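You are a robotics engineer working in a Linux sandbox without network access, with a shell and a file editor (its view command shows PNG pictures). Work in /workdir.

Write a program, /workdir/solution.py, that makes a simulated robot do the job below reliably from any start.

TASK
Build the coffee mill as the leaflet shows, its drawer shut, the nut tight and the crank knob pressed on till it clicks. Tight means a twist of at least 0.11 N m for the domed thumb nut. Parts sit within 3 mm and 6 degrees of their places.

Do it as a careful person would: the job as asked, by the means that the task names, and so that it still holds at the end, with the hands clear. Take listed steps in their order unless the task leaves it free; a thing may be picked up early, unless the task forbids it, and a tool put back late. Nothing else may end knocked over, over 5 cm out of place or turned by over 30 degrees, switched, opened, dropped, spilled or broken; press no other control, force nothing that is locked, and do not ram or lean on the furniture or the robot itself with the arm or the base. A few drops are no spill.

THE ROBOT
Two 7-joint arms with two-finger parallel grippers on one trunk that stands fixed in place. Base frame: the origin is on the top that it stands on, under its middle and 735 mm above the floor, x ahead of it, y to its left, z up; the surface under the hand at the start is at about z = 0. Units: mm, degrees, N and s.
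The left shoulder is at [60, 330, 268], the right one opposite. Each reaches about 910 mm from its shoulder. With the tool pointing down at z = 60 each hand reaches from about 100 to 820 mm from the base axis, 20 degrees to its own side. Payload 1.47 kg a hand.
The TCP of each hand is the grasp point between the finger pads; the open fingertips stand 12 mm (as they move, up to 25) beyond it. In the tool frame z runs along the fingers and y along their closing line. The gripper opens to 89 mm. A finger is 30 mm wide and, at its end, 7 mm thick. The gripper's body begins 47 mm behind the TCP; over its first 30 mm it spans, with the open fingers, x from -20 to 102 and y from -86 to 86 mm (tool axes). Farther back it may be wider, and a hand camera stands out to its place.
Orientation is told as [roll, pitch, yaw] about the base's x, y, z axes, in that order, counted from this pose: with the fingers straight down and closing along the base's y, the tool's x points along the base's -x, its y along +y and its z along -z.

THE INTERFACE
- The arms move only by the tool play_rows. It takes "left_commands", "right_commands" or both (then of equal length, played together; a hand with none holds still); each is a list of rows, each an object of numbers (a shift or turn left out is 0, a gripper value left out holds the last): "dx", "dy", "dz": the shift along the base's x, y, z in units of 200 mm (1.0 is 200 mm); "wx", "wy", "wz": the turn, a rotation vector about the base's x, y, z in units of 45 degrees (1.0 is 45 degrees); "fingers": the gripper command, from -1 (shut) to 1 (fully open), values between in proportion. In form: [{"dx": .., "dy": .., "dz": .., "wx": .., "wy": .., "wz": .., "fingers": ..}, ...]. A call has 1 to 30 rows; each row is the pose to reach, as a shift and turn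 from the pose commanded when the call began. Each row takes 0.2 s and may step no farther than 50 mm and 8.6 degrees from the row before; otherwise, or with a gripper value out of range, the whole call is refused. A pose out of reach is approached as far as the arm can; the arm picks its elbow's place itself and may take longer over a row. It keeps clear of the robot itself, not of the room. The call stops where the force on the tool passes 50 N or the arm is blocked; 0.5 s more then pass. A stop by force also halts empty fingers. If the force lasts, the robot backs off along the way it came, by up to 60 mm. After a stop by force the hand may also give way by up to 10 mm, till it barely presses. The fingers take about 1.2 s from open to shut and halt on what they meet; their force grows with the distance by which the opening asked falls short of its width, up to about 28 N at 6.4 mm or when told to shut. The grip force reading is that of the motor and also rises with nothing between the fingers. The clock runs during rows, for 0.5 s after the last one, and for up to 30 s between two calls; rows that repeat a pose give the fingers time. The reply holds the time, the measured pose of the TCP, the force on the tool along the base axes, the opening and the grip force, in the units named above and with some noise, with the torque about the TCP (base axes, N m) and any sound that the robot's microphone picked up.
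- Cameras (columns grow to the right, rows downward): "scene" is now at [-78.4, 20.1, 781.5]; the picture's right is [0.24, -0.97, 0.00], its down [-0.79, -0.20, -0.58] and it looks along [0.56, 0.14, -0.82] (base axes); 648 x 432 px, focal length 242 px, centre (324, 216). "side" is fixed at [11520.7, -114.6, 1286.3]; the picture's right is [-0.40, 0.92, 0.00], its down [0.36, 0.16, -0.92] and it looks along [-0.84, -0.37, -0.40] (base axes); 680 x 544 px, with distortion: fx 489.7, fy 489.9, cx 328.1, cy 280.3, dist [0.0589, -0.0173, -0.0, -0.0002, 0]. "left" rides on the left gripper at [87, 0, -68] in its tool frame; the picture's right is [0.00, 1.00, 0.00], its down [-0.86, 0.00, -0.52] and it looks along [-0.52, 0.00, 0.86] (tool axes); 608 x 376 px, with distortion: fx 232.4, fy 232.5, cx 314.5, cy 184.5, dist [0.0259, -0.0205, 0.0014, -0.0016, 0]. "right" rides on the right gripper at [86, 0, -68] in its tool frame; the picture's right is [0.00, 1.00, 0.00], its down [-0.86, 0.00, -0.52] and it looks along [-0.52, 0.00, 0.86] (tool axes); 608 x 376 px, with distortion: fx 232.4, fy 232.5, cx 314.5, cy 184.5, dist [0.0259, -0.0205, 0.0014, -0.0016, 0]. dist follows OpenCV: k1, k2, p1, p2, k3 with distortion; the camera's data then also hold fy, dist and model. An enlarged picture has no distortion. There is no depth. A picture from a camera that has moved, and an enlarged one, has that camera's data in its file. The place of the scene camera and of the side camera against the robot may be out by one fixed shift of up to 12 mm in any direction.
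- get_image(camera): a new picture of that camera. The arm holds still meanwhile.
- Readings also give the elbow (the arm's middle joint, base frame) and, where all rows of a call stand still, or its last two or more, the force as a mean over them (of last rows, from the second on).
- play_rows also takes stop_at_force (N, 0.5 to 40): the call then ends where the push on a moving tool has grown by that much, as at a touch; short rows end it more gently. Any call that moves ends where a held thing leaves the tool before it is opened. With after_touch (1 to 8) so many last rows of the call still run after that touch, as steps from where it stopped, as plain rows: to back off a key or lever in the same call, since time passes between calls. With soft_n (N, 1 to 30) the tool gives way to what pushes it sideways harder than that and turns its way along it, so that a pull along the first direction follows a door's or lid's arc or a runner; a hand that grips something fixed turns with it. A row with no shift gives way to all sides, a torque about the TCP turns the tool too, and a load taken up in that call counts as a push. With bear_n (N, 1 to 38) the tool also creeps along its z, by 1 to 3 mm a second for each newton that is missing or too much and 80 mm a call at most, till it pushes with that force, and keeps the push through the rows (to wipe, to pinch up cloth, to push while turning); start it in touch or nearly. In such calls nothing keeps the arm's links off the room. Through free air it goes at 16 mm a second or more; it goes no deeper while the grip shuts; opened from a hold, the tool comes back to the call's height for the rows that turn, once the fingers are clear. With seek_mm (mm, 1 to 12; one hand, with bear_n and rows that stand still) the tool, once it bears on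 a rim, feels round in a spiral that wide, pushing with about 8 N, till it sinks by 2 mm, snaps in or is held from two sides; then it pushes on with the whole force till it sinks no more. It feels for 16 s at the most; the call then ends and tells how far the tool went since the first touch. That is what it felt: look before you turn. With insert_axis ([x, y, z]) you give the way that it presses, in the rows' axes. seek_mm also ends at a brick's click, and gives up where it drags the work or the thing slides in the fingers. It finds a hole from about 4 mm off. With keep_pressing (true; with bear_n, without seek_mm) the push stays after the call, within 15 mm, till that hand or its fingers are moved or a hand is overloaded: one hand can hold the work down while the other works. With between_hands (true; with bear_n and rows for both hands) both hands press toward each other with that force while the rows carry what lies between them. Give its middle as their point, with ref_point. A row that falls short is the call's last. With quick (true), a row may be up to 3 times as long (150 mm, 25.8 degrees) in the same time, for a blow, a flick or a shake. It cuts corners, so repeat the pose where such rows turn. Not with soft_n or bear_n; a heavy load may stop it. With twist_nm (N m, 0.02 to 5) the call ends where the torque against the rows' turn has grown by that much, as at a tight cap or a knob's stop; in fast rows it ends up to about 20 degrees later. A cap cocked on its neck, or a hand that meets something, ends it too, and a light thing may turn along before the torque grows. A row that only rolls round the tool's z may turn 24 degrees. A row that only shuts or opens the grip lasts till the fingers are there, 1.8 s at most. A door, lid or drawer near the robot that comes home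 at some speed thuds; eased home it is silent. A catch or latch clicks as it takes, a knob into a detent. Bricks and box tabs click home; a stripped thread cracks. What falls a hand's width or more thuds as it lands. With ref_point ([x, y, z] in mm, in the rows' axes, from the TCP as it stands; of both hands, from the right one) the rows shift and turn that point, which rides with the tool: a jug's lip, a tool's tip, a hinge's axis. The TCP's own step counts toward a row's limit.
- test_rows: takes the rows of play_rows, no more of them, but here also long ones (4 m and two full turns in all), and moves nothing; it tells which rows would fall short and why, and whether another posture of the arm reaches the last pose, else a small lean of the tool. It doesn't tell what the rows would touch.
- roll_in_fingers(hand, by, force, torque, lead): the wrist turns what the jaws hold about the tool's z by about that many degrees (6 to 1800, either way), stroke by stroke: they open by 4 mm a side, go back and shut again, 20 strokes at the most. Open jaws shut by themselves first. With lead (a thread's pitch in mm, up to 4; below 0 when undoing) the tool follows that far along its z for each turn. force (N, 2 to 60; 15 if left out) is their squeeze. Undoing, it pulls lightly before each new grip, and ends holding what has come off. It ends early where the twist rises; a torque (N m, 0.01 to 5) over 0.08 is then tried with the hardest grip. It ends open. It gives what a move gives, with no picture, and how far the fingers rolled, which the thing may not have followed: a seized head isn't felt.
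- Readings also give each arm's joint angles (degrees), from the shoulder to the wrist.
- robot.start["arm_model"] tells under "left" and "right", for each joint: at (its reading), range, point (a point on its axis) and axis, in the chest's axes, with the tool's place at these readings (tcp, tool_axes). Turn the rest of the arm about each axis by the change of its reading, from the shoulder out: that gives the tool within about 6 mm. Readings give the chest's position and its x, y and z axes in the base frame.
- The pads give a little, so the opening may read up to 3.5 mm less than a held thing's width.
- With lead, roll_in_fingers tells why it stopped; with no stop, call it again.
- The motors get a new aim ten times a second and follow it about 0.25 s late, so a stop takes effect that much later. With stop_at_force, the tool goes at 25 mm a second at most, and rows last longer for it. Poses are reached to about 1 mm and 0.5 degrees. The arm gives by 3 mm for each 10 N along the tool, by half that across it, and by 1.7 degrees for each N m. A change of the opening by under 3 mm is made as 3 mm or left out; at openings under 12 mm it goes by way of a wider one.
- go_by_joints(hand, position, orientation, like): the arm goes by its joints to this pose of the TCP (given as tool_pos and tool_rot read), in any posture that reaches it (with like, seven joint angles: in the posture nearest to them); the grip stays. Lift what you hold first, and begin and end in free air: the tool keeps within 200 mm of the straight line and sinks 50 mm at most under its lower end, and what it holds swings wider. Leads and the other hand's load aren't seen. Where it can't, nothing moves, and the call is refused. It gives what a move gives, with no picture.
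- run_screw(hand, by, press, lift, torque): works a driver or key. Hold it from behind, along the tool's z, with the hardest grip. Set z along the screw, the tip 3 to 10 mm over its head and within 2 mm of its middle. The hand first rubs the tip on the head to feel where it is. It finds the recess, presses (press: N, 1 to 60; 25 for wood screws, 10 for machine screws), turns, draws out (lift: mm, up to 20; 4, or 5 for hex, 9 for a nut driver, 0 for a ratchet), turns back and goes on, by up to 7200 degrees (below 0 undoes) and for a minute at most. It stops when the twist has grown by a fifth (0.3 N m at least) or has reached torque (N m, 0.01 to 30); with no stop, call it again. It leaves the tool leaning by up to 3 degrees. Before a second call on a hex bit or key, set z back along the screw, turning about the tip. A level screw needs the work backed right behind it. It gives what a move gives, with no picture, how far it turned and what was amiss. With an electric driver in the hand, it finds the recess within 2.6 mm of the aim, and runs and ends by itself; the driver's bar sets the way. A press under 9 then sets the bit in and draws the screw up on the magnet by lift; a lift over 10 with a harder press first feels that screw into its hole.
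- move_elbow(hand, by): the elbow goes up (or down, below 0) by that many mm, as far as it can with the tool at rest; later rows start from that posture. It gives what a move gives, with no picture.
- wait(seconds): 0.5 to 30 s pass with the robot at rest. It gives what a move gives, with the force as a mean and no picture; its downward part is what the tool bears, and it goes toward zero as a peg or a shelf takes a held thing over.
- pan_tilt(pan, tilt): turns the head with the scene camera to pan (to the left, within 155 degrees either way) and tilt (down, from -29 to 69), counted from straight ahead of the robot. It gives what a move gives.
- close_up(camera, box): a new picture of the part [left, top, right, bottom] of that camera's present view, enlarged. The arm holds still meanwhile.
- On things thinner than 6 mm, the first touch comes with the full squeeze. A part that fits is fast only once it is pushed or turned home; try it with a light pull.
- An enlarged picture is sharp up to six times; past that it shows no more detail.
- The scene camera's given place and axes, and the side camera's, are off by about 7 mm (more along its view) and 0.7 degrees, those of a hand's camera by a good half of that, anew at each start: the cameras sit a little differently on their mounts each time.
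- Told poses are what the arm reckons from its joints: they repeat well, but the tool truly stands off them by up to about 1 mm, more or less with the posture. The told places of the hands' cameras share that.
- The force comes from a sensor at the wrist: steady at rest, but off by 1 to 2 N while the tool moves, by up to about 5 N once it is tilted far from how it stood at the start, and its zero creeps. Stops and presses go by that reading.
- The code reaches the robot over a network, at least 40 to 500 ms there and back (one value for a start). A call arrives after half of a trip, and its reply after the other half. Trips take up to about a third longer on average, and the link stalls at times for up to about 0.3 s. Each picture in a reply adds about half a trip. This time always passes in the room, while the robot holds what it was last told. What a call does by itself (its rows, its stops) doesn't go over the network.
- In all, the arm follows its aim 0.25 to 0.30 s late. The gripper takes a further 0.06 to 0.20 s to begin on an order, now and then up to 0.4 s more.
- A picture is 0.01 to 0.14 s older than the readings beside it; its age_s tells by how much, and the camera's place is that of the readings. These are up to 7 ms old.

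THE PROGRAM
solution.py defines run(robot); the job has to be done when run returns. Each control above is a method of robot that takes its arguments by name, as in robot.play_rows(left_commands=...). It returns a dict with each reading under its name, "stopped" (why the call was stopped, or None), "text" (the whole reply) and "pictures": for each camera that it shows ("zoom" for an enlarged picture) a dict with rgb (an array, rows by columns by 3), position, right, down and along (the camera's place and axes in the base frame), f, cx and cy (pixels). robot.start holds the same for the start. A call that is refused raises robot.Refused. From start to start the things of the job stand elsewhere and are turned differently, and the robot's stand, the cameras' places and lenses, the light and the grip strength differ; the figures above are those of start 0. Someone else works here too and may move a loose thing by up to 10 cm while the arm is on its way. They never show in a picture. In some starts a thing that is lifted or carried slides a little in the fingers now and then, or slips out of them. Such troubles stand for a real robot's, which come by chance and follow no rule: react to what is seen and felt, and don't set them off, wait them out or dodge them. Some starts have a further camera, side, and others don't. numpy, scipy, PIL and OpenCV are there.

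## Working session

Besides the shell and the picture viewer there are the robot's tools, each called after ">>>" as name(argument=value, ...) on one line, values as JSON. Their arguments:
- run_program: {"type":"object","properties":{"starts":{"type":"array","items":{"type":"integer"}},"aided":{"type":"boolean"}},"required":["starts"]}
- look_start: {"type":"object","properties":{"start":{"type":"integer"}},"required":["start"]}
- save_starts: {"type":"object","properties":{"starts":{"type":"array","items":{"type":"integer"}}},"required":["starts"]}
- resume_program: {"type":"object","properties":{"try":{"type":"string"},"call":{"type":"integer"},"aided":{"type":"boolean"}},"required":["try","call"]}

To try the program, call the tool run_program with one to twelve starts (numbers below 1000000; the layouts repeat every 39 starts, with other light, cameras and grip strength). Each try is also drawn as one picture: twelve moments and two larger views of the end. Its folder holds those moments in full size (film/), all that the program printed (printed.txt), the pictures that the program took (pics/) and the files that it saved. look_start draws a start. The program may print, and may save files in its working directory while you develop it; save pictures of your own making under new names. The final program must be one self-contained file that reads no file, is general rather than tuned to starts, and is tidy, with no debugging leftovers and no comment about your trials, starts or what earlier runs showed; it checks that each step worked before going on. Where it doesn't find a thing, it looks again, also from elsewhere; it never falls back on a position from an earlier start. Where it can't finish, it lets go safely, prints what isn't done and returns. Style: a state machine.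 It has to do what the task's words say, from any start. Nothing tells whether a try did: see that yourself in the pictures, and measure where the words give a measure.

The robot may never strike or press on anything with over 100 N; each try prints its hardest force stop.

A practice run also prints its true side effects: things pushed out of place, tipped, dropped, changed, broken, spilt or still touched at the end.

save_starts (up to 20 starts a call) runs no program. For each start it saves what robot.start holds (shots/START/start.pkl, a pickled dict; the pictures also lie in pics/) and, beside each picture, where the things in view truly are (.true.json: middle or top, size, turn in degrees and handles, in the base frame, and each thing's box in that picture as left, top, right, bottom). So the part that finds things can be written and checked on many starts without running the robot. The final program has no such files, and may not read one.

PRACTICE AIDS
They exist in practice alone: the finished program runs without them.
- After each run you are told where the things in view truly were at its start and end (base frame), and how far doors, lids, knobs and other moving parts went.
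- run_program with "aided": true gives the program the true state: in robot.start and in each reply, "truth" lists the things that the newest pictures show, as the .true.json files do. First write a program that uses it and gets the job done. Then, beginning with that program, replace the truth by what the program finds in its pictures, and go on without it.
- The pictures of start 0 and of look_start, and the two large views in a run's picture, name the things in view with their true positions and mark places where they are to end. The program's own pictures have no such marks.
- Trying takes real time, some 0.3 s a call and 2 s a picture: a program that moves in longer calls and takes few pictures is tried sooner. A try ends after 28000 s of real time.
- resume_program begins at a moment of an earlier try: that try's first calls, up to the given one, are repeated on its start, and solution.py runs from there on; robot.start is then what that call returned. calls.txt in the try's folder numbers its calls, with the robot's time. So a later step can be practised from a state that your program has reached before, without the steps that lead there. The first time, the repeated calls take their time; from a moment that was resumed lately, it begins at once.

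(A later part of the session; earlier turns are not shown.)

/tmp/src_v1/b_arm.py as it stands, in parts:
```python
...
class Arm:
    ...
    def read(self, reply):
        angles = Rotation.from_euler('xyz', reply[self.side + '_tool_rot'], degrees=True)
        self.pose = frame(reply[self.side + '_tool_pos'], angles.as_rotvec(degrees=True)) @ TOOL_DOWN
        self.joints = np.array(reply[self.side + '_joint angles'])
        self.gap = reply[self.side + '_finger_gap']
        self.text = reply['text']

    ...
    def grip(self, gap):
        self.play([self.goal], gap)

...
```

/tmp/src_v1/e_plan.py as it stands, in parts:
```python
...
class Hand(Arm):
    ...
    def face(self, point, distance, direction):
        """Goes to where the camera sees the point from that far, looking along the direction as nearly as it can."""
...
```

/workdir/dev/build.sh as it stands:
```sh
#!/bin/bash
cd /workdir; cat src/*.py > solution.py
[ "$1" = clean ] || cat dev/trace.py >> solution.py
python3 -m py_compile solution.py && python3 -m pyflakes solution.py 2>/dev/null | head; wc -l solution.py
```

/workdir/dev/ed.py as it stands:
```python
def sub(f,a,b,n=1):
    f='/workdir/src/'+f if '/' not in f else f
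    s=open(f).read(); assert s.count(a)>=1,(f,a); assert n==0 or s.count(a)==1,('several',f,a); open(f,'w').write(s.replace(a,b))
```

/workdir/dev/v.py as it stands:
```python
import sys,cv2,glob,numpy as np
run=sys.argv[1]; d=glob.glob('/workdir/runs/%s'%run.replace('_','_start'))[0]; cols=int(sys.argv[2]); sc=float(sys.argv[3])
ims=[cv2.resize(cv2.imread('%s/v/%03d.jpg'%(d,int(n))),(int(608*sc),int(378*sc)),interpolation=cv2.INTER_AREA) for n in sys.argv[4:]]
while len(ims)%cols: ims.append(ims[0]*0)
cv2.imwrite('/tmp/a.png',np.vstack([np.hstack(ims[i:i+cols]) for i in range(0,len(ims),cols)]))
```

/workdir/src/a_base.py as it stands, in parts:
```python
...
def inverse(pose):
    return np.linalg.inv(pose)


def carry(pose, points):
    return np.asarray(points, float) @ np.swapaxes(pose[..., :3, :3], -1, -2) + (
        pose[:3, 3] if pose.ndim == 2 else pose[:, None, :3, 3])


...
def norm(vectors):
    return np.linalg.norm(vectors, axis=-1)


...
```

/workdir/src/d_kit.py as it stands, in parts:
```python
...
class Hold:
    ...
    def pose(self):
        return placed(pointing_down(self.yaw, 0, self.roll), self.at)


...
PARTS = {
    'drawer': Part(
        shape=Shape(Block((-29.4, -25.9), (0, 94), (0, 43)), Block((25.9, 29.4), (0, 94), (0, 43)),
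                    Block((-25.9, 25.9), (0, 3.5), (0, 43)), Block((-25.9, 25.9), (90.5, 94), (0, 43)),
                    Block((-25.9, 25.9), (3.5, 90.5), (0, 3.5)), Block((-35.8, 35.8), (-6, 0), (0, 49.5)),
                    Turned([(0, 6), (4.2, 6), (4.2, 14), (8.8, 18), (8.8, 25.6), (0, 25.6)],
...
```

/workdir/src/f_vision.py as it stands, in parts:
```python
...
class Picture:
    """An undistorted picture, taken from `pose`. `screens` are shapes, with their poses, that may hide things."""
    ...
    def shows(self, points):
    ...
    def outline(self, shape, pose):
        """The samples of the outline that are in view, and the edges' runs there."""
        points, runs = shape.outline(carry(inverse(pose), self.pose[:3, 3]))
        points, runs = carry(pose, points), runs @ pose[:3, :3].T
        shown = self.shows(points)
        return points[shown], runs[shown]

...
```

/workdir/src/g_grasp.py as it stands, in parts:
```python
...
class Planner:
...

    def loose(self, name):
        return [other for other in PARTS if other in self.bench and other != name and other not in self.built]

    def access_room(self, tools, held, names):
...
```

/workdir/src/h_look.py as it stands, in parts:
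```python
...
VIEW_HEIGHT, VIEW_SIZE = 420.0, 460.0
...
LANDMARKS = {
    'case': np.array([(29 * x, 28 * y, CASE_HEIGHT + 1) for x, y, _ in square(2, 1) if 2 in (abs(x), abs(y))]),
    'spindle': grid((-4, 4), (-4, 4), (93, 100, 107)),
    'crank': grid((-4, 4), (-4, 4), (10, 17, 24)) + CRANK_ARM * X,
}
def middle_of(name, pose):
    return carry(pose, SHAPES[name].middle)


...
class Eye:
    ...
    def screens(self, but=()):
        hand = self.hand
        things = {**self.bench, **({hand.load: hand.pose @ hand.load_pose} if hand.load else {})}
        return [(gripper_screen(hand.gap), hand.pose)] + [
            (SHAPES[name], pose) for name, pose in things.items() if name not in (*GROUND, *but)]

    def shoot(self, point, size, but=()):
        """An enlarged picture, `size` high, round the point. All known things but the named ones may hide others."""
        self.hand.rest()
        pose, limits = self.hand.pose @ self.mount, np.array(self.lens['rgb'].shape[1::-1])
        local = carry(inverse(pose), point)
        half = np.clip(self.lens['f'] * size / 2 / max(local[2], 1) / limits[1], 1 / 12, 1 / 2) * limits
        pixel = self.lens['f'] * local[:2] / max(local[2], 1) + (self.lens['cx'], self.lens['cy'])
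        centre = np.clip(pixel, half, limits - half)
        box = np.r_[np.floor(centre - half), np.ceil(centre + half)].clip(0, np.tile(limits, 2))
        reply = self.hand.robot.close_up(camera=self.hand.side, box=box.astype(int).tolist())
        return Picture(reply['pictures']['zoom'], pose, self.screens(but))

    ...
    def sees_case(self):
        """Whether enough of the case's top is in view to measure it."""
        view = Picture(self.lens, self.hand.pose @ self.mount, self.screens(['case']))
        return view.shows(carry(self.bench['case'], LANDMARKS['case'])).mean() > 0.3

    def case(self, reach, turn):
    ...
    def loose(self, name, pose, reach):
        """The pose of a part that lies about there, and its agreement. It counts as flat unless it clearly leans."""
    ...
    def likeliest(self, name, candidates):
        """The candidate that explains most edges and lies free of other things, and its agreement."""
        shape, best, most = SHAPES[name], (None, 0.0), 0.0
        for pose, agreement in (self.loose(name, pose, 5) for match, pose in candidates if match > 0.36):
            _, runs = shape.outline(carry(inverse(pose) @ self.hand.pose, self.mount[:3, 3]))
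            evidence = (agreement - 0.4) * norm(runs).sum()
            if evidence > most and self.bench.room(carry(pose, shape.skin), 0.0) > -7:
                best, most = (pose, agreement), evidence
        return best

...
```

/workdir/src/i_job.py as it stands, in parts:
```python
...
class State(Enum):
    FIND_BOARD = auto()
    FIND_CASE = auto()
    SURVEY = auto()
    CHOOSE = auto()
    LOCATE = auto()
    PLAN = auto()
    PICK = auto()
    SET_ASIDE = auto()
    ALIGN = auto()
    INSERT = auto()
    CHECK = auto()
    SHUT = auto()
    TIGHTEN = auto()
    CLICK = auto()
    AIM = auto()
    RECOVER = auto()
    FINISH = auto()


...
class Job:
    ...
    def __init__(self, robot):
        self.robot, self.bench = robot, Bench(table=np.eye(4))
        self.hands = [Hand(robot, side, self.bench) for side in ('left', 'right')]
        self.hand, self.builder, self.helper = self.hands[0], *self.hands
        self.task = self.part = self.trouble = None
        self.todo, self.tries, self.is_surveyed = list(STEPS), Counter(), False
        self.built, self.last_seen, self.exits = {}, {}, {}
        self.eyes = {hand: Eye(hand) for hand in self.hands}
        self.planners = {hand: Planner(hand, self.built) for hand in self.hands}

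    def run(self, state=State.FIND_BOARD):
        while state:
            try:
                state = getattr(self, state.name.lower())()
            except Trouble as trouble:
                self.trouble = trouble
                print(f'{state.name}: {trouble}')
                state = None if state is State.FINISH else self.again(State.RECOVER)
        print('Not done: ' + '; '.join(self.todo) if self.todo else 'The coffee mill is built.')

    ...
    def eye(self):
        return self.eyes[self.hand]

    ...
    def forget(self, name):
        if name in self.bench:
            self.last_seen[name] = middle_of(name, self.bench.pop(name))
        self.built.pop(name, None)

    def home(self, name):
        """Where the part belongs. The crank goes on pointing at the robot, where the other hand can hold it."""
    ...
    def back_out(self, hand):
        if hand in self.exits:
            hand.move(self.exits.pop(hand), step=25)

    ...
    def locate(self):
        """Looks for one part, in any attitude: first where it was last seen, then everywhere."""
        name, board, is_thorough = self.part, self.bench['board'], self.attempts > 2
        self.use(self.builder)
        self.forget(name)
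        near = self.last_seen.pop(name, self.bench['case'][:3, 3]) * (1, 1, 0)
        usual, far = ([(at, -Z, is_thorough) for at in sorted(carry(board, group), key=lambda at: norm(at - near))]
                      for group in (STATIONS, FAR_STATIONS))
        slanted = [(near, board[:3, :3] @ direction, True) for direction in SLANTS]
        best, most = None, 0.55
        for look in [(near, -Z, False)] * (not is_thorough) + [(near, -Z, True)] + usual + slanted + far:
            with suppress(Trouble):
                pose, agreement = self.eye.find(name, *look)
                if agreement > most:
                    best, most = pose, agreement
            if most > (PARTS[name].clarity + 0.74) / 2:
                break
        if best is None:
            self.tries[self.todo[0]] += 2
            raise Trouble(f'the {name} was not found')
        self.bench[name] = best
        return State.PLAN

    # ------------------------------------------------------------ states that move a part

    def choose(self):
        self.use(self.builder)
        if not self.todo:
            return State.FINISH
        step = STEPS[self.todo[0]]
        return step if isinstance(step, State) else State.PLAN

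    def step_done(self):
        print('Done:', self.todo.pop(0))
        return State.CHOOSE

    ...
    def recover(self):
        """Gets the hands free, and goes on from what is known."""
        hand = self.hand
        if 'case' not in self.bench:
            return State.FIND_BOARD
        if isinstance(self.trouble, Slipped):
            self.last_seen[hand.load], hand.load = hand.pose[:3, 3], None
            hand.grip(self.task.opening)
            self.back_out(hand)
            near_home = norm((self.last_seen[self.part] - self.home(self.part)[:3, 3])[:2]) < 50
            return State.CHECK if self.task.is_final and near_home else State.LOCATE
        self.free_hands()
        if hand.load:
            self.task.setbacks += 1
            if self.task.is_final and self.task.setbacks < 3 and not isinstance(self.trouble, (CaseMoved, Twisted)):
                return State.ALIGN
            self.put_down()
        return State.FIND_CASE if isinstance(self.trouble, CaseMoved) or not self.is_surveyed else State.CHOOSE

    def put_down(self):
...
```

```bash
cd /workdir && cut -c1-230 runs/049_start412/log.txt | head -90
```

```text
LOCATE cone call 140 t0 real 301 cpu 1
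    141 l go_b t272 [733.0 83.1 325.1] [0 20 165] F [-0.3 0.4 0.2] g 29.5 
  P1 candidates cone 0.69 [807 65 22] t0 0.62 [807 65 22] t180 0.46 [705 119 20] t100 0.25 [920 403 11] t100 true [809.0, 63.0, 22.0] 0
  P2 loose cone 0.88 [810.0 62.9 9.0] y-0.0 t0.0  | err [1.0 -0.1 -0.5] true y146.0 t0 0.7s
  P3 loose cone 0.69 [809.9 62.8 34.0] y179.7 t180.0  | err [0.9 -0.2 -0.5] true y146.0 t0 0.6s
  P4 loose cone 0.96 [708.1 128.9 22.3] y90.0 t100.1  | err [-100.9 53.6 -1.9] true y146.0 t0 0.7s
    150 l go_b t285 [716.5 107.9 135.5] [-0 -10 -45] F [0.0 0.5 -0.2] g 29.5 
  P6 loose cone 0.44 [705.8 125.4 22.3] y81.9 t100.2  | err [-105.0 50.2 -1.9] true y146.0 t0 0.7s
    155 l go_b t294 [733.7 82.9 325.6] [-0 20 165] F [0.0 1.1 -0.6] g 29.5 
  P7 candidates cone 0.69 [810 65 22] t0 0.61 [807 65 22] t180 0.46 [705 119 20] t100 0.24 [920 403 11] t100 true [809.0, 63.0, 22.0] 0
  P8 loose cone 0.89 [810.4 62.5 9.0] y-0.4 t0.0  | err [1.4 -0.5 -0.5] true y146.0 t0 0.6s
  P9 loose cone 0.69 [810.3 62.4 34.0] y-179.9 t180.0  | err [1.3 -0.6 -0.5] true y146.0 t0 0.6s
  P10 loose cone 0.93 [708.3 128.7 22.3] y90.0 t100.2  | err [-100.7 53.4 -1.9] true y146.0 t0 0.6s
  P11 loose cone 0.83 [695.5 101.0 22.3] y-179.9 t100.2  | err [-101.2 38.0 -1.9] true y146.0 t0 1.3s
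  P12 loose cone 0.63 [709.0 87.4 19.5] y58.5 t89.7  | err [-99.9 36.9 -2.4] true y146.0 t0 1.3s
  P13 loose cone 0.24 [705.1 152.6 19.0] y-146.2 t89.6  | err [-104.7 77.1 -2.9] true y146.0 t0 1.1s
    170 l go_b t316 [716.5 108.5 135.8] [-0 -10 -45] F [0.0 0.1 -0.3] g 29.5 
  P15 loose cone 0.13 [712.8 124.7 22.3] y108.3 t100.2  | err [-92.3 50.0 -1.9] true y146.0 t0 0.7s
    175 l go_b t326 [734.9 247.8 335.1] [0 20 165] F [0.2 0.3 -0.2] g 29.5 
  P16 candidates cone 0.71 [810 62 22] t0 0.57 [810 62 20] t100 0.55 [810 71 22] t180 0.21 [878 403 11] t100 true [809.0, 63.0, 22.0] 0
  P17 loose cone 0.99 [810.4 62.3 9.0] y0.2 t0.0  | err [1.4 -0.7 -0.5] true y146.0 t0 0.6s
  P18 loose cone 0.44 [808.6 73.0 22.3] y95.1 t100.2  | err [0.7 -2.2 -1.9] true y146.0 t0 0.7s
  P19 loose cone 0.55 [809.3 71.4 34.0] y179.1 t180.0  | err [0.3 8.4 -0.5] true y146.0 t0 0.6s
    184 l go_b t339 [762.4 145.3 88.1] [0 40 120] F [0.1 0.0 -0.2] g 29.5 
  P21 loose cone 0.96 [809.5 62.6 9.1] y1.3 t0.1  | err [0.5 -0.4 -0.4] true y146.0 t0 0.6s
  P22 loose cone 0.95 [809.5 62.6 9.1] y-0.6 t0.1  | err [0.5 -0.4 -0.4] true y146.0 t0 0.7s
  P23 loose cone 0.38 [823.3 42.7 22.3] y-54.9 t100.2  | err [7.3 -10.3 -1.9] true y146.0 t0 0.7s
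  P24 loose cone 0.38 [809.7 67.0 34.0] y-179.0 t179.9  | err [0.7 4.1 -0.5] true y146.0 t0 0.6s
PLAN cone call 194 t339 real 426 cpu 33
  plan left cone final tilt -20>-20 lift 13 w 22.0 42.0 [] at [803 66 46] to [554 161 140]
PICK cone call 194 t339 real 430 cpu 37
    195 l play1 t355 [762.5 145.3 87.8] [0 40 120] F [0.2 0.0 -0.2] g 41.5 
    196 l go_b t357 [783.6 76.3 107.2] [0 20 151] F [-0.3 0.4 0.4] g 41.5 
  P25 loose cone 0.92 [809.1 63.1 9.2] y0.8 t0.1  | err [0.1 0.1 -0.3] true y146.0 t0 0.7s
    199 l play1 t360 [782.8 77.5 107.0] [0 20 151] F [0.2 0.5 0.1] g 41.5 
    200 l play14f t363 [797.7 69.6 66.6] [-0 20 151] F [0.3 0.6 1.3] g 42.0 TOUCH
## PICK: the fingers met something on their way in
RECOVER cone call 200 t363 real 445 cpu 38
    201 l play1 t364 [796.5 69.6 65.8] [-0 20 151] F [0.2 0.2 -0.1] g 52.0 
    202 l play2 t365 [783.1 76.4 105.9] [0 20 151] F [-0.4 0.6 -0.1] g 52.0 
CHOOSE cone call 202 t365 real 447 cpu 38
PLAN cone call 202 t365 real 447 cpu 38
LOCATE cone call 202 t365 real 447 cpu 38
    203 l go_b t367 [733.1 83.7 325.0] [-0 20 165] F [0.1 0.3 -0.2] g 52.0 
  P26 candidates cone 0.66 [810 65 22] t0 0.63 [801 107 20] t100 0.60 [804 104 20] t100 0.25 [920 403 11] t100 true [809.0, 63.0, 22.0] 0
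  P27 loose cone 0.81 [810.4 62.8 9.0] y-0.0 t0.0  | err [1.4 -0.2 -0.5] true y146.0 t0 0.6s
  P28 loose cone 0.49 [809.0 119.5 22.3] y76.1 t100.2  | err [-3.0 44.5 -1.9] true y146.0 t0 0.6s
  P29 loose cone 0.43 [816.1 106.1 22.3] y13.5 t100.2  | err [-4.9 40.2 -1.9] true y146.0 t0 0.6s
    212 l go_b t380 [762.8 145.9 88.2] [0 40 120] F [0.0 0.0 0.0] g 52.0 
  P31 loose cone 0.95 [809.6 62.7 9.1] y1.2 t0.1  | err [0.6 -0.3 -0.4] true y146.0 t0 0.7s
  P32 loose cone 0.96 [809.6 62.7 9.1] y0.8 t0.1  | err [0.6 -0.3 -0.4] true y146.0 t0 0.6s
  P33 loose cone 0.38 [828.7 47.0 22.3] y-32.0 t100.2  | err [9.3 -9.5 -1.9] true y146.0 t0 0.7s
  P34 loose cone 0.37 [809.1 67.3 34.0] y-179.4 t179.9  | err [0.1 4.3 -0.5] true y146.0 t0 0.6s
PLAN cone call 222 t380 real 485 cpu 47
  plan left cone final tilt -20>-20 lift 13 w 22.0 42.0 [] at [803 64 46] to [554 161 140]
PICK cone call 222 t380 real 488 cpu 51
    223 l play1 t395 [762.9 144.6 87.6] [0 40 120] F [0.1 -0.1 0.0] g 42.0 
    224 l go_b t399 [780.4 66.4 106.2] [-0 20 173] F [0.1 0.2 0.2] g 42.0 
  P35 loose cone 0.90 [808.9 62.9 9.2] y-0.2 t0.1  | err [-0.1 -0.1 -0.3] true y146.0 t0 0.6s
    227 l play1 t402 [779.7 66.5 106.2] [-0 20 173] F [-0.1 0.2 0.1] g 42.0 
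    228 l play13f t404 [793.4 65.3 67.3] [-0 20 173] F [-0.1 0.4 0.9] g 42.0 TOUCH
## PICK: the fingers met something on their way in
RECOVER cone call 228 t404 real 505 cpu 52
    229 l play1 t406 [794.2 65.0 67.2] [-0 20 173] F [0.0 0.4 0.4] g 52.0 
    230 l play2 t407 [779.2 66.7 106.8] [-0 20 173] F [0.2 0.2 0.4] g 52.0 
CHOOSE cone call 230 t407 real 508 cpu 52
PLAN cone call 230 t407 real 508 cpu 52
LOCATE cone call 230 t407 real 508 cpu 52
    231 l go_b t408 [732.6 83.3 286.7] [-0 20 165] F [-0.8 0.4 -0.5] g 52.0 
    232 l play2 t409 [732.5 83.5 325.1] [-0 20 165] F [0.1 0.3 0.3] g 52.0 
  P36 candidates cone 0.65 [801 107 20] t100 0.62 [810 65 22] t0 0.60 [801 107 20] t100 0.24 [923 403 11] t100 true [809.0, 63.0, 22.0] 0
  P37 loose cone 0.48 [808.6 119.6 22.3] y77.5 t100.2  | err [-3.1 44.6 -1.9] true y146.0 t0 0.7s
  P38 loose cone 0.81 [810.1 62.8 9.0] y-0.4 t0.0  | err [1.1 -0.2 -0.5] true y146.0 t0 0.6s
  P39 loose cone 0.50 [815.5 105.1 22.3] y9.9 t100.2  | err [-5.6 40.0 -1.9] true y146.0 t0 0.7s
    241 l go_b t423 [762.9 145.0 87.8] [-0 40 120] F [-0.2 0.2 0.3] g 52.0 
  P41 loose cone 0.97 [809.2 62.8 9.1] y1.3 t0.1  | err [0.3 -0.2 -0.4] true y146.0 t0 0.7s
  P42 loose cone 0.96 [809.3 63.0 9.1] y-0.9 t0.1  | err [0.3 -0.1 -0.4] true y146.0 t0 0.7s
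  P43 loose cone 0.40 [828.4 47.3 22.3] y-31.3 t100.2  | err [8.9 -9.3 -1.9] true y146.0 t0 0.7s
  P44 loose cone 0.37 [809.7 67.4 34.0] y179.3 t179.9  | err [0.7 4.4 -0.5] true y146.0 t0 0.6s
PLAN cone call 251 t423 real 545 cpu 62
  plan left cone final tilt -20>-20 lift 20 w 22.0 42.0 [] at [801 73 44] to [552 166 145]
PICK cone call 251 t423 real 549 cpu 66
    252 l play1 t438 [762.8 145.1 87.5] [0 40 120] F [-0.2 0.2 0.4] g 42.0 
    253 l go_b t440 [787.3 89.7 105.0] [0 20 129] F [0.3 0.2 -0.1] g 42.0 
  P45 loose cone 0.91 [809.3 63.1 9.2] y1.0 t0.1  | err [0.2 0.1 -0.3] true y146.0 t0 0.6s
    256 l play1 t442 [787.2 89.6 105.2] [0 20 129] F [0.2 0.2 0.3] g 42.0 
    257 l play13f t445 [795.6 79.2 66.8] [0 20 129] F [0.1 0.2 0.2] g 42.0 TOUCH
## PICK: the fingers met something on their way in
RECOVER cone call 257 t445 real 562 cpu 66
    258 l play1 t446 [795.6 79.2 66.7] [0 20 129] F [0.1 0.3 0.3] g 52.0 
```

```bash
cd /workdir && cut -c1-200 runs/049_start412/log.txt | sed -n '108,226p' | grep -v 'loose cone 0.[0-5]'; python3 dev/v.py 049_412 3 0.9 1 21 25 45
```

```text
PICK cone call 281 t466 real 615 cpu 84
    282 l play1 t482 [762.3 145.0 88.2] [-0 40 120] F [0.2 0.2 0.2] g 42.0 
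    283 l go_b t486 [766.4 59.4 127.7] [1 18 -176] F [0.2 0.4 0.2] g 42.0 
    284 l play1 t487 [769.9 55.6 102.8] [-0 20 -170] F [0.1 0.5 0.2] g 42.0 
  P56 loose cone 0.87 [809.4 62.9 9.2] y-0.9 t0.1  | err [0.3 -0.1 -0.3] true y146.0 t0 0.7s
    287 l play1 t489 [770.1 55.2 103.9] [-0 20 -170] F [0.2 0.2 0.2] g 42.0 
    288 l play13f t492 [787.8 57.1 57.0] [-0 20 -170] F [0.2 -0.6 0.4] g 42.0 TOUCH
## PICK: the fingers met something on their way in
RECOVER cone call 288 t492 real 632 cpu 85
    289 l play1 t494 [787.0 58.4 56.8] [-0 20 -170] F [0.2 0.1 0.1] g 51.5 
    290 l play2 t495 [770.0 56.3 102.6] [-0 20 -170] F [0.2 0.6 -0.2] g 51.5 
CHOOSE cone call 290 t495 real 635 cpu 85
PLAN cone call 290 t495 real 635 cpu 85
LOCATE cone call 290 t495 real 635 cpu 85
    291 l go_b t497 [733.0 82.4 223.6] [-0 20 165] F [0.2 -0.4 0.3] g 51.5 
    292 l go_b t498 [733.2 82.7 325.6] [-0 20 165] F [0.5 0.7 -0.6] g 51.5 
  P57 candidates cone 0.64 [798 116 20] t100 0.64 [810 65 22] t0 0.64 [801 116 20] t100 0.25 [920 403 11] t100 true [809.0, 63.0, 22.0] 0
  P59 loose cone 0.86 [810.7 62.6 9.0] y0.1 t0.0  | err [1.7 -0.4 -0.5] true y146.0 t0 0.7s
  P61 loose cone 0.91 [695.8 114.5 22.3] y179.7 t100.2  | err [-100.9 51.5 -1.9] true y146.0 t0 1.3s
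    303 l go_b t514 [763.1 145.3 87.5] [-0 40 120] F [-0.1 0.4 0.2] g 51.5 
  P63 loose cone 0.97 [809.2 62.8 9.1] y1.3 t0.1  | err [0.2 -0.3 -0.4] true y146.0 t0 0.6s
  P64 loose cone 0.97 [809.2 62.8 9.1] y1.4 t0.1  | err [0.3 -0.3 -0.4] true y146.0 t0 0.6s
PLAN cone call 313 t514 real 681 cpu 99
  plan left cone final tilt -30>-30 lift 20 w 25.5 45.5 [] at [810 62 41] to [556 153 142]
PICK cone call 313 t514 real 685 cpu 103
    314 l play1 t530 [763.1 145.1 87.5] [-0 40 120] F [-0.2 0.3 0.3] g 45.5 
    315 l go_b t532 [792.7 90.4 97.7] [0 30 122] F [-0.2 0.2 0.4] g 45.5 
  P67 loose cone 0.74 [809.3 63.2 9.1] y1.3 t0.0  | err [0.3 0.2 -0.4] true y146.0 t0 0.7s
    318 l play1 t535 [792.7 90.4 97.7] [0 30 122] F [-0.2 0.1 0.4] g 45.5 
    319 l play13f t538 [809.6 63.3 41.2] [0 30 122] F [-0.1 0.2 0.2] g 45.5 
    320 l play5 t540 [809.2 63.0 41.3] [0 30 122] F [-0.2 0.2 0.1] g 45.5 
    321 l play1 t541 [809.6 62.4 42.2] [0 30 121] F [0.4 -0.6 1.8] g 25.2 
    322 l play5f t543 [809.6 63.5 61.6] [0 30 122] F [-0.2 0.3 0.3] g 17.2 stopped in row 5 (left hand): the held thing left the tool; the commanded pose is now the measured one
## PICK: the cone slipped out of the fingers
RECOVER cone call 323 t543 real 711 cpu 103
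    324 l play1 t547 [809.6 63.5 61.5] [0 30 122] F [-0.2 0.3 0.2] g 45.2 
    325 l play1 t547 [809.4 62.3 61.4] [0 30 122] F [-0.2 0.5 0.3] g 45.2 
LOCATE cone call 325 t547 real 713 cpu 103
    326 l play2 t549 [809.1 63.2 100.6] [0 30 122] F [0.3 0.3 0.5] g 45.2 
    327 l go_b t551 [733.2 84.3 326.0] [0 20 165] F [-0.1 0.6 0.2] g 45.2 
  P68 candidates cone 0.73 [807 68 22] t0 0.66 [801 116 20] t100 0.63 [807 68 22] t180 0.24 [926 403 11] t100 true [808.0, 66.0, 22.0] 0
  P69 loose cone 0.80 [808.6 65.5 9.0] y-0.2 t0.0  | err [0.6 -0.5 -0.5] true y157.0 t0 0.5s
  P72 loose cone 0.93 [695.2 102.3 22.3] y179.9 t100.2  | err [-100.5 36.2 -1.9] true y157.0 t0 1.3s
    340 l go_b t569 [761.2 149.3 86.8] [0 40 120] F [-0.3 0.4 0.2] g 45.2 
  P75 loose cone 0.93 [808.1 65.5 9.1] y-0.2 t0.0  | err [0.1 -0.5 -0.4] true y157.0 t0 0.6s
  P76 loose cone 0.92 [808.1 65.5 9.1] y0.9 t0.1  | err [0.1 -0.5 -0.4] true y157.0 t0 0.6s
PLAN cone call 350 t569 real 763 cpu 118
  plan left cone final tilt -30>-30 lift 20 w 25.5 45.5 [] at [809 66 41] to [556 153 142]
PICK cone call 350 t569 real 766 cpu 121
    351 l play1 t585 [761.3 149.1 87.3] [0 40 120] F [-0.3 0.2 0.0] g 45.2 
    352 l go_b t588 [756.9 93.0 147.4] [3 17 165] F [-0.1 0.3 0.0] g 45.2 
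    353 l go_b t590 [777.8 58.0 97.4] [-0 30 -165] F [0.0 0.5 -0.3] g 45.2 
  P79 loose cone 0.76 [807.9 65.4 9.2] y0.1 t0.1  | err [-0.1 -0.6 -0.3] true y157.0 t0 0.6s
    356 l play1 t592 [777.6 57.9 97.7] [-0 30 -165] F [-0.1 0.5 0.0] g 45.2 
    357 l play13f t595 [800.4 62.7 55.1] [-0 30 -165] F [0.1 0.7 0.8] g 45.2 stopped in row 12 (left hand): the force on the tool passed its limit at 50 N (the readings are from after the stop); the c
## PICK: stopped in row 12 (left hand): the force on the tool passed its limit at 50 N (the readings are from after the stop); the commanded pose is now the measured one
RECOVER cone call 357 t595 real 783 cpu 122
    358 l play1 t596 [799.8 62.4 55.0] [-0 30 -165] F [-0.1 -0.4 0.0] g 55.2 
    359 l play2 t598 [776.3 56.2 97.3] [-0 30 -165] F [-0.1 0.2 0.0] g 55.2 
CHOOSE cone call 359 t598 real 787 cpu 122
PLAN cone call 359 t598 real 787 cpu 122
LOCATE cone call 359 t598 real 787 cpu 122
    360 l play1 t599 [777.6 66.6 116.0] [-2 28 -169] F [0.3 0.4 -0.5] g 55.2 
    361 l go_b t601 [731.7 85.8 326.9] [0 20 165] F [0.1 0.4 -0.3] g 55.2 
  P80 candidates cone 0.73 [807 68 22] t0 0.64 [807 68 22] t180 0.62 [795 122 20] t100 0.25 [926 403 11] t100 true [808.0, 66.0, 22.0] 0
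  P81 loose cone 0.81 [808.7 65.9 9.0] y-0.1 t0.0  | err [0.7 -0.1 -0.5] true y157.0 t0 0.6s
  P82 loose cone 0.60 [808.5 65.8 34.0] y-179.6 t180.0  | err [0.5 -0.1 -0.5] true y157.0 t0 0.6s
  P84 loose cone 0.90 [695.1 103.3 22.3] y-179.9 t100.2  | err [-100.5 37.3 -1.9] true y157.0 t0 1.3s
    372 l go_b t618 [761.3 148.4 87.3] [0 40 120] F [-0.4 0.1 -0.2] g 55.2 
  P86 loose cone 0.94 [807.9 65.7 9.1] y-1.5 t0.1  | err [-0.0 -0.3 -0.4] true y157.0 t0 0.7s
  P87 loose cone 0.94 [808.0 65.7 9.1] y-1.8 t0.1  | err [-0.0 -0.3 -0.4] true y157.0 t0 0.6s
PLAN cone call 382 t618 real 838 cpu 137
  plan left cone final tilt -30>-30 lift 20 w 25.5 45.5 [] at [808 65 41] to [556 153 142]
PICK cone call 382 t618 real 842 cpu 140
    383 l play1 t634 [761.2 148.1 87.5] [0 40 120] F [-0.2 0.0 0.0] g 45.2 
    384 l go_b t635 [792.9 93.1 97.1] [-0 30 118] F [0.0 0.4 0.1] g 45.2 
  P90 loose cone 0.75 [807.7 66.2 9.2] y-0.6 t0.0  | err [-0.3 0.2 -0.3] true y157.0 t0 0.6s
    387 l play1 t638 [793.0 93.3 97.8] [-0 30 118] F [-0.1 0.1 0.2] g 45.2 
    388 l play14f t641 [808.0 65.7 42.0] [-0 30 118] F [0.0 0.0 0.2] g 45.2 
    389 l play5 t643 [807.8 65.1 41.2] [-0 30 118] F [0.1 0.0 -0.1] g 45.2 
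    390 l play1 t644 [807.9 65.2 41.2] [-0 30 118] F [0.2 0.1 0.1] g 25.2 
    391 l play5f t646 [808.3 65.1 61.4] [-0 30 118] F [-0.1 0.1 -0.5] g 25.2 
ALIGN cone call 391 t646 real 862 cpu 141
    392 l go_b t649 [548.8 189.4 246.0] [0 30 105] F [0.4 0.0 -0.8] g 24.8 
  P91 load cone 0.95 [549.0 190.1 214.0] y-15.3 t0.3 moved [-0.3 0.1 -0.2] [0.2 -0.1 0.4] | err [-0.0 0.0 1.5] true y142.0 t0 1.8s
  P92 case case 0.98 [555.5 152.6 9.0] y179.9 t0.0  | err [0.5 -0.1 0.0] true y180.0 t0 0.6s
  P93 spindle spindle 0.94 [555.4 153.0 87.0] y-89.5 t0.3  | err [-0.4 0.8 0.5] true y180.0 t0 0.6s
    399 l play2 t656 [556.2 151.2 246.1] [0 30 106] F [-0.2 0.1 -0.6] g 24.8 
INSERT cone call 399 t656 real 883 cpu 145
    400 l play3f t658 [556.4 151.4 233.0] [0 30 106] F [0.0 0.0 -0.6] g 24.8 
    401 l play5 t659 [556.7 151.5 233.5] [0 30 106] F [0.1 0.1 -0.4] g 24.8 
    402 l play30f t666 [556.1 151.0 172.1] [0 30 106] F [-0.1 0.1 -0.3] g 24.8 
    403 l play15f t670 [556.5 151.4 143.9] [0 30 106] F [-0.3 0.2 0.7] g 24.8 TOUCH
    404 l play1 t670 [556.4 151.5 146.9] [0 30 106] F [-0.1 -0.1 -0.5] g 24.8 
    405 l play5 t672 [555.5 152.4 146.7] [0 30 106] F [-0.2 0.0 -0.6] g 24.8 
    406 l play2f t673 [556.2 152.1 143.8] [0 30 106] F [-0.6 0.0 2.7] g 24.8 
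    407 l play1 t674 [556.0 152.2 143.9] [0 30 105] F [-0.1 0.2 3.2] g 45.5 
    408 l play3 t675 [547.1 184.0 198.4] [0 30 106] F [-0.2 0.2 -0.2] g 45.5 
CHECK cone call 408 t675 real 916 cpu 145
    409 l play1 t677 [547.2 183.5 218.2] [0 30 106] F [-0.1 -0.1 0.0] g 45.5 
    410 l play2 t678 [547.7 186.4 258.3] [5 30 114] F [-0.3 0.0 0.1] g 45.5 
    411 l go_b t682 [555.5 235.6 230.8] [0 -40 -90] F [-0.4 -0.1 0.2] g 45.5 
  P94 case case 0.95 [555.3 153.3 9.0] y179.8 t0.0  | err [0.3 0.6 0.0] true y180.0 t0 0.7s
  P95 seated cone 0.99 [554.9 155.3 91.8] y-179.8 t0.3  | err [-0.0 3.2 1.3] true y135.0 t0 0.6s
## Done: put on the cone burr
CHOOSE cone call 415 t682 real 928 cpu 147
FINISH cone call 415 t682 real 928 cpu 147
```

View /tmp/a.png

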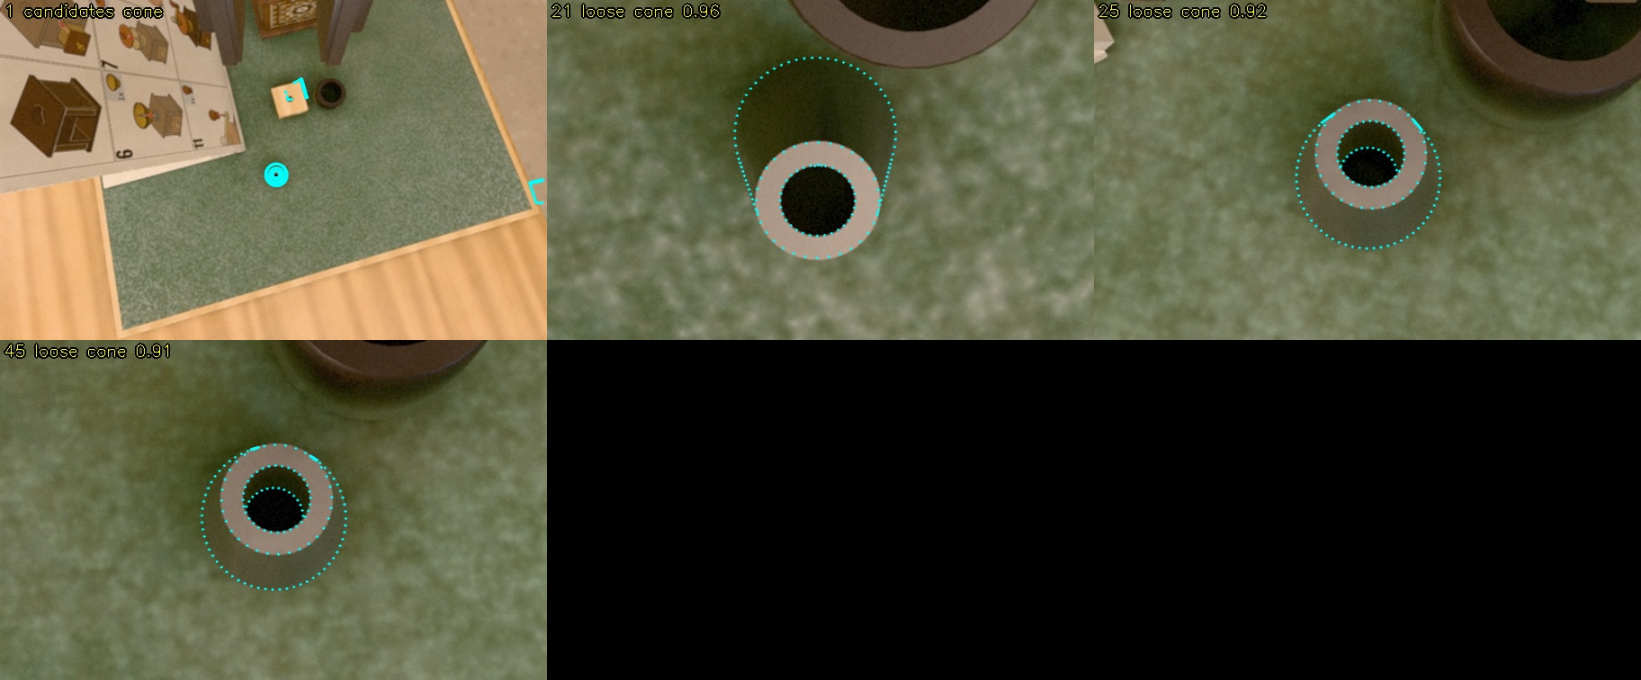

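```bash
cd /workdir && cat > /tmp/e.py <<'EOF'
exec(open('/workdir/dev/ed.py').read())
sub('h_look.py', """    def shoot(self, point, size, but=()):
""", """    def view(self, but=()):
        \"\"\"A stand-in for the picture from where the hand is, which tells what would show in it.\"\"\"
        return Picture(self.lens, self.hand.pose @ self.mount, self.screens(but))

    def shoot(self, point, size, but=()):
""")
sub('h_look.py', """        view = Picture(self.lens, self.hand.pose @ self.mount, self.screens(['case']))
        return view.shows(carry(self.bench['case'], LANDMARKS['case'])).mean() > 0.3
""", """        return self.view(['case']).shows(carry(self.bench['case'], LANDMARKS['case'])).mean() > 0.3
""")
sub('h_look.py', """            _, runs = shape.outline(carry(inverse(pose) @ self.hand.pose, self.mount[:3, 3]))
""", """            _, runs = self.view([name]).outline(shape, pose)
""")
sub('i_job.py', """    LOCATE = auto()
""", """    LOCATE = auto()
    REVIEW = auto()
""")
sub('i_job.py', """        self.task = self.part = self.trouble = None
""", """        self.task = self.part = self.trouble = self.trouble_spot = None
""")
sub('i_job.py', """                self.trouble = trouble
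""", """                self.trouble, self.trouble_spot = trouble, self.hand.pose[:3, 3] * (1, 1, 0)
""")
sub('i_job.py', """        self.bench[name] = best
        return State.PLAN
""", """        self.bench[name] = best
        return State.PLAN

    def review(self):
        \"\"\"Sees whether the loose parts round the spot of a mishap still lie where they were.\"\"\"
        near = [name for name in self.planners[self.hand].loose()
                if norm(middle_of(name, self.bench[name]) - self.trouble_spot) < 220]
        if near:
            with suppress(Trouble):
                self.hand.face(self.trouble_spot, VIEW_HEIGHT, -Z)
        for name in near:
            if self.eye.loose(name, self.bench[name], 5)[1] < 0.5:
                self.forget(name)
        return State.CHOOSE
""")
sub('g_grasp.py', """    def loose(self, name):
        return [other for other in PARTS if other in self.bench and other != name and other not in self.built]
""", """    def loose(self, but=None):
        return [name for name in PARTS if name in self.bench and name != but and name not in self.built]
""")
sub('i_job.py', """            self.last_seen[hand.load], hand.load = hand.pose[:3, 3], None
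            hand.grip(self.task.opening)
            self.back_out(hand)
            near_home = norm((self.last_seen[self.part] - self.home(self.part)[:3, 3])[:2]) < 50
            return State.CHECK if self.task.is_final and near_home else State.LOCATE
""", """            self.last_seen[hand.load], hand.load = self.trouble_spot, None
            hand.grip(self.task.opening)
            self.back_out(hand)
            if self.task.is_final and norm((self.trouble_spot - self.home(self.part)[:3, 3])[:2]) < 50:
                return State.CHECK
""")
sub('i_job.py', """or not self.is_surveyed else State.CHOOSE
""", """or not self.is_surveyed else State.REVIEW
""")
EOF
python3 /tmp/e.py && dev/build.sh && awk 'length>120' src/*.py; grep -n "last_seen" src/i_job.py
```

```text
2251 solution.py
53:        self.built, self.last_seen, self.exits = {}, {}, {}
100:            self.last_seen[name] = middle_of(name, self.bench.pop(name))
235:        self.last_seen = self.eye.survey([self.eye.overview(point) for point in carry(self.bench['board'], STATIONS)])
244:        near = self.last_seen.pop(name, self.bench['case'][:3, 3]) * (1, 1, 0)
293:        for self.part in (name, *self.last_seen):
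579:            self.last_seen[hand.load], hand.load = self.trouble_spot, None
```

>>> resume_program(try="044_start412", call=139, aided=true)

```text
start 412: the program ran to its end; ended at 425 s after 105 calls; force stops 0; side effects: none; picture: runs/051_start412/film.png
truly, at the start (base frame, mm): grounds drawer middle [707.0, 344.0, 34.0], turned 144.0 degrees; mill spindle middle [715.0, 108.0, 73.0], turned -180.0 degrees; cone burr middle [809.0, 63.0, 22.0], turned 146.0 degrees; ring burr middle [723.0, 162.0, 24.0], turned 124.0 degrees; bean hopper middle [416.0, 111.0, 31.0], turned -132.0 degrees; copper hopper lid middle [265.0, 40.0, 21.0], turned -63.0 degrees; setting ring middle [215.0, 295.0, 13.0], turned -3.0 degrees; mill crank middle [232.0, 311.0, 22.0], turned -44.0 degrees; domed thumb nut middle [455.0, 337.0, 19.0], turned 65.0 degrees; wooden crank knob middle [577.0, 310.0, 21.0], turned 28.0 degrees; coffee mill leaflet middle [555.0, -63.0, 142.0], turned -180.0 degrees; inlaid mill case middle [555.0, 152.0, 58.0], turned -180.0 degrees; coffee mill board middle [555.0, 108.0, 14.0], turned -180.0 degrees
truly, at the end (base frame, mm): grounds drawer middle [555.0, 171.0, 44.0], turned 180.0 degrees; mill spindle middle [555.0, 153.0, 133.0], turned 180.0 degrees; cone burr middle [555.0, 153.0, 103.0], turned 141.0 degrees; ring burr middle [799.0, 104.0, 24.0], turned 131.0 degrees; bean hopper middle [416.0, 111.0, 31.0], turned -132.0 degrees; copper hopper lid middle [265.0, 40.0, 21.0], turned -63.0 degrees; setting ring middle [215.0, 295.0, 13.0], turned -3.0 degrees; mill crank middle [232.0, 311.0, 22.0], turned -44.0 degrees; domed thumb nut middle [455.0, 337.0, 19.0], turned 65.0 degrees;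 wooden crank knob middle [456.0, 267.0, 21.0], turned -95.0 degrees
The coffee mill is built.
```

```bash
cd /workdir && grep -v '^    ' runs/051_start412/log.txt | cut -c1-170
```

```text
LOCATE cone call 140 t0 real 1 cpu 1
  P1 candidates cone 0.68 [810 65 22] t0 0.63 [807 65 22] t180 0.47 [705 119 20] t100 0.25 [920 403 11] t100 true [809.0, 63.0, 22.0] 0
  P2 loose cone 0.86 [810.3 62.9 9.0] y0.2 t0.0  | err [1.3 -0.1 -0.5] true y146.0 t0 0.7s
  P3 loose cone 0.68 [810.1 62.8 34.0] y-179.8 t180.0  | err [1.1 -0.2 -0.5] true y146.0 t0 0.6s
  P4 loose cone 0.96 [708.2 128.9 22.3] y90.2 t100.1  | err [-100.7 53.6 -1.9] true y146.0 t0 0.6s
  P6 loose cone 0.94 [809.8 62.5 9.1] y2.1 t0.1  | err [0.8 -0.5 -0.4] true y146.0 t0 0.6s
  P7 loose cone 0.96 [809.8 62.5 9.1] y1.4 t0.1  | err [0.8 -0.5 -0.4] true y146.0 t0 0.6s
  P8 loose cone 0.35 [826.1 44.5 22.3] y-45.0 t100.2  | err [8.4 -9.8 -1.9] true y146.0 t0 0.6s
  P9 loose cone 0.35 [809.8 67.1 34.0] y-177.6 t179.9  | err [0.8 4.1 -0.5] true y146.0 t0 0.6s
PLAN cone call 160 t286 real 37 cpu 11
  plan left cone final tilt -20>-20 lift 13 w 22.0 42.0 [] at [804 66 46] to [554 161 140]
PICK cone call 160 t286 real 41 cpu 14
  P10 loose cone 0.88 [809.3 63.1 9.2] y0.0 t0.1  | err [0.3 0.1 -0.3] true y146.0 t0 0.7s
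## PICK: the fingers met something on their way in
RECOVER cone call 166 t310 real 54 cpu 15
REVIEW cone call 168 t312 real 56 cpu 15
  P11 loose ring burr 0.13 [731.0 155.4 9.0] y-0.1 t0.0  | err [-68.0 51.4 -0.0] true y131.0 t0 0.6s
CHOOSE cone call 171 t314 real 60 cpu 16
PLAN cone call 171 t314 real 60 cpu 16
LOCATE cone call 171 t314 real 60 cpu 16
  P12 candidates cone 0.65 [801 104 20] t100 0.62 [810 65 22] t0 0.62 [801 107 20] t100 0.24 [926 403 11] t100 true [809.0, 63.0, 22.0] 0
  P13 loose cone 0.52 [813.9 102.1 22.3] y1.3 t100.2  | err [-7.4 38.8 -1.9] true y146.0 t0 0.7s
  P14 loose cone 0.78 [810.2 62.6 9.0] y-0.2 t0.0  | err [1.1 -0.4 -0.5] true y146.0 t0 0.6s
  P15 loose cone 0.50 [800.6 119.8 22.3] y104.9 t100.2  | err [-5.2 45.0 -1.9] true y146.0 t0 0.6s
  P17 loose cone 0.93 [809.6 62.7 9.1] y1.7 t0.0  | err [0.6 -0.3 -0.4] true y146.0 t0 0.6s
  P18 loose cone 0.92 [809.6 62.7 9.1] y-0.5 t0.1  | err [0.6 -0.3 -0.4] true y146.0 t0 0.6s
  P19 loose cone 0.38 [823.6 42.9 22.3] y-52.5 t100.2  | err [7.1 -10.3 -1.9] true y146.0 t0 0.6s
  P20 loose cone 0.38 [810.0 67.2 34.0] y179.9 t180.0  | err [1.0 4.2 -0.5] true y146.0 t0 0.6s
PLAN cone call 191 t329 real 94 cpu 25
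LOCATE ring burr call 191 t329 real 94 cpu 25
  P21 candidates ring burr 0.58 [801 104 24] t0 0.53 [798 104 24] t180 0.50 [795 104 29] t90 0.27 [567 154 122] t180 true [799.0, 104.0, 24.0] 0
  P22 loose ring burr 0.84 [800.4 102.6 9.0] y-2.7 t0.0  | err [1.4 -1.4 0.0] true y131.0 t0 0.6s
  P23 loose ring burr 0.66 [801.0 102.6 39.0] y177.3 t180.0  | err [2.0 -1.4 -0.0] true y131.0 t0 0.6s
  P24 loose ring burr 0.46 [790.6 113.3 29.0] y100.6 t90.0  | err [-2.3 -4.4 5.0] true y131.0 t0 0.7s
  P26 loose ring burr 0.88 [799.3 103.7 9.2] y-2.6 t0.1  | err [0.3 -0.3 0.2] true y131.0 t0 0.6s
  P27 loose ring burr 0.88 [799.4 103.7 9.2] y-2.6 t0.1  | err [0.4 -0.3 0.2] true y131.0 t0 0.6s
  P28 loose ring burr 0.48 [808.7 97.8 29.0] y-16.6 t90.0  | err [-1.6 3.6 5.0] true y131.0 t0 0.6s
  P29 loose ring burr 0.72 [800.0 104.0 38.9] y179.7 t180.0  | err [1.0 -0.0 -0.1] true y131.0 t0 0.7s
PLAN ring burr call 211 t355 real 130 cpu 36
  plan left cone final tilt -30>-30 lift 20 w 25.5 45.5 [] at [810 62 41] to [556 153 142]
PICK cone call 211 t355 real 134 cpu 40
  P30 loose cone 0.80 [809.2 63.2 9.2] y2.7 t0.1  | err [0.2 0.2 -0.3] true y146.0 t0 0.7s
ALIGN cone call 221 t385 real 155 cpu 41
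  P31 load cone 0.94 [548.6 190.2 214.7] y-14.9 t0.2 moved [-0.0 -0.1 -0.2] [0.3 -0.1 -0.0] | err [-0.4 0.1 3.2] true y139.0 t1 1.8s
  P32 case case 0.98 [555.1 152.8 9.0] y179.8 t0.0  | err [0.1 0.1 0.0] true y180.0 t0 0.6s
  P33 spindle spindle 0.87 [554.6 152.7 87.0] y-87.7 t0.4  | err [-1.1 0.7 0.5] true y180.0 t0 0.6s
INSERT cone call 230 t397 real 176 cpu 45
CHECK cone call 236 t412 real 199 cpu 45
  P34 case case 0.94 [555.6 153.5 9.0] y179.9 t0.0  | err [0.6 0.8 0.0] true y180.0 t0 0.6s
  P35 seated cone 0.97 [555.4 153.9 91.0] y179.9 t0.4  | err [0.4 1.0 0.5] true y141.0 t0 0.6s
## Done: put on the cone burr
CHOOSE cone call 243 t419 real 211 cpu 47
FINISH cone call 243 t419 real 211 cpu 47
## The coffee mill is built.
END t425 real 214 cpu 47
```

```bash
cd /workdir && rm -f dev/until.txt dev/resume.txt && dev/build.sh && rm -rf /tmp/src_v2 && cp -r src /tmp/src_v2 && df -h /workdir | tail -1; du -sh runs
```

```text
2251 solution.py
/dev/vda        252G   14G   68G  18% /
12G	runs
```

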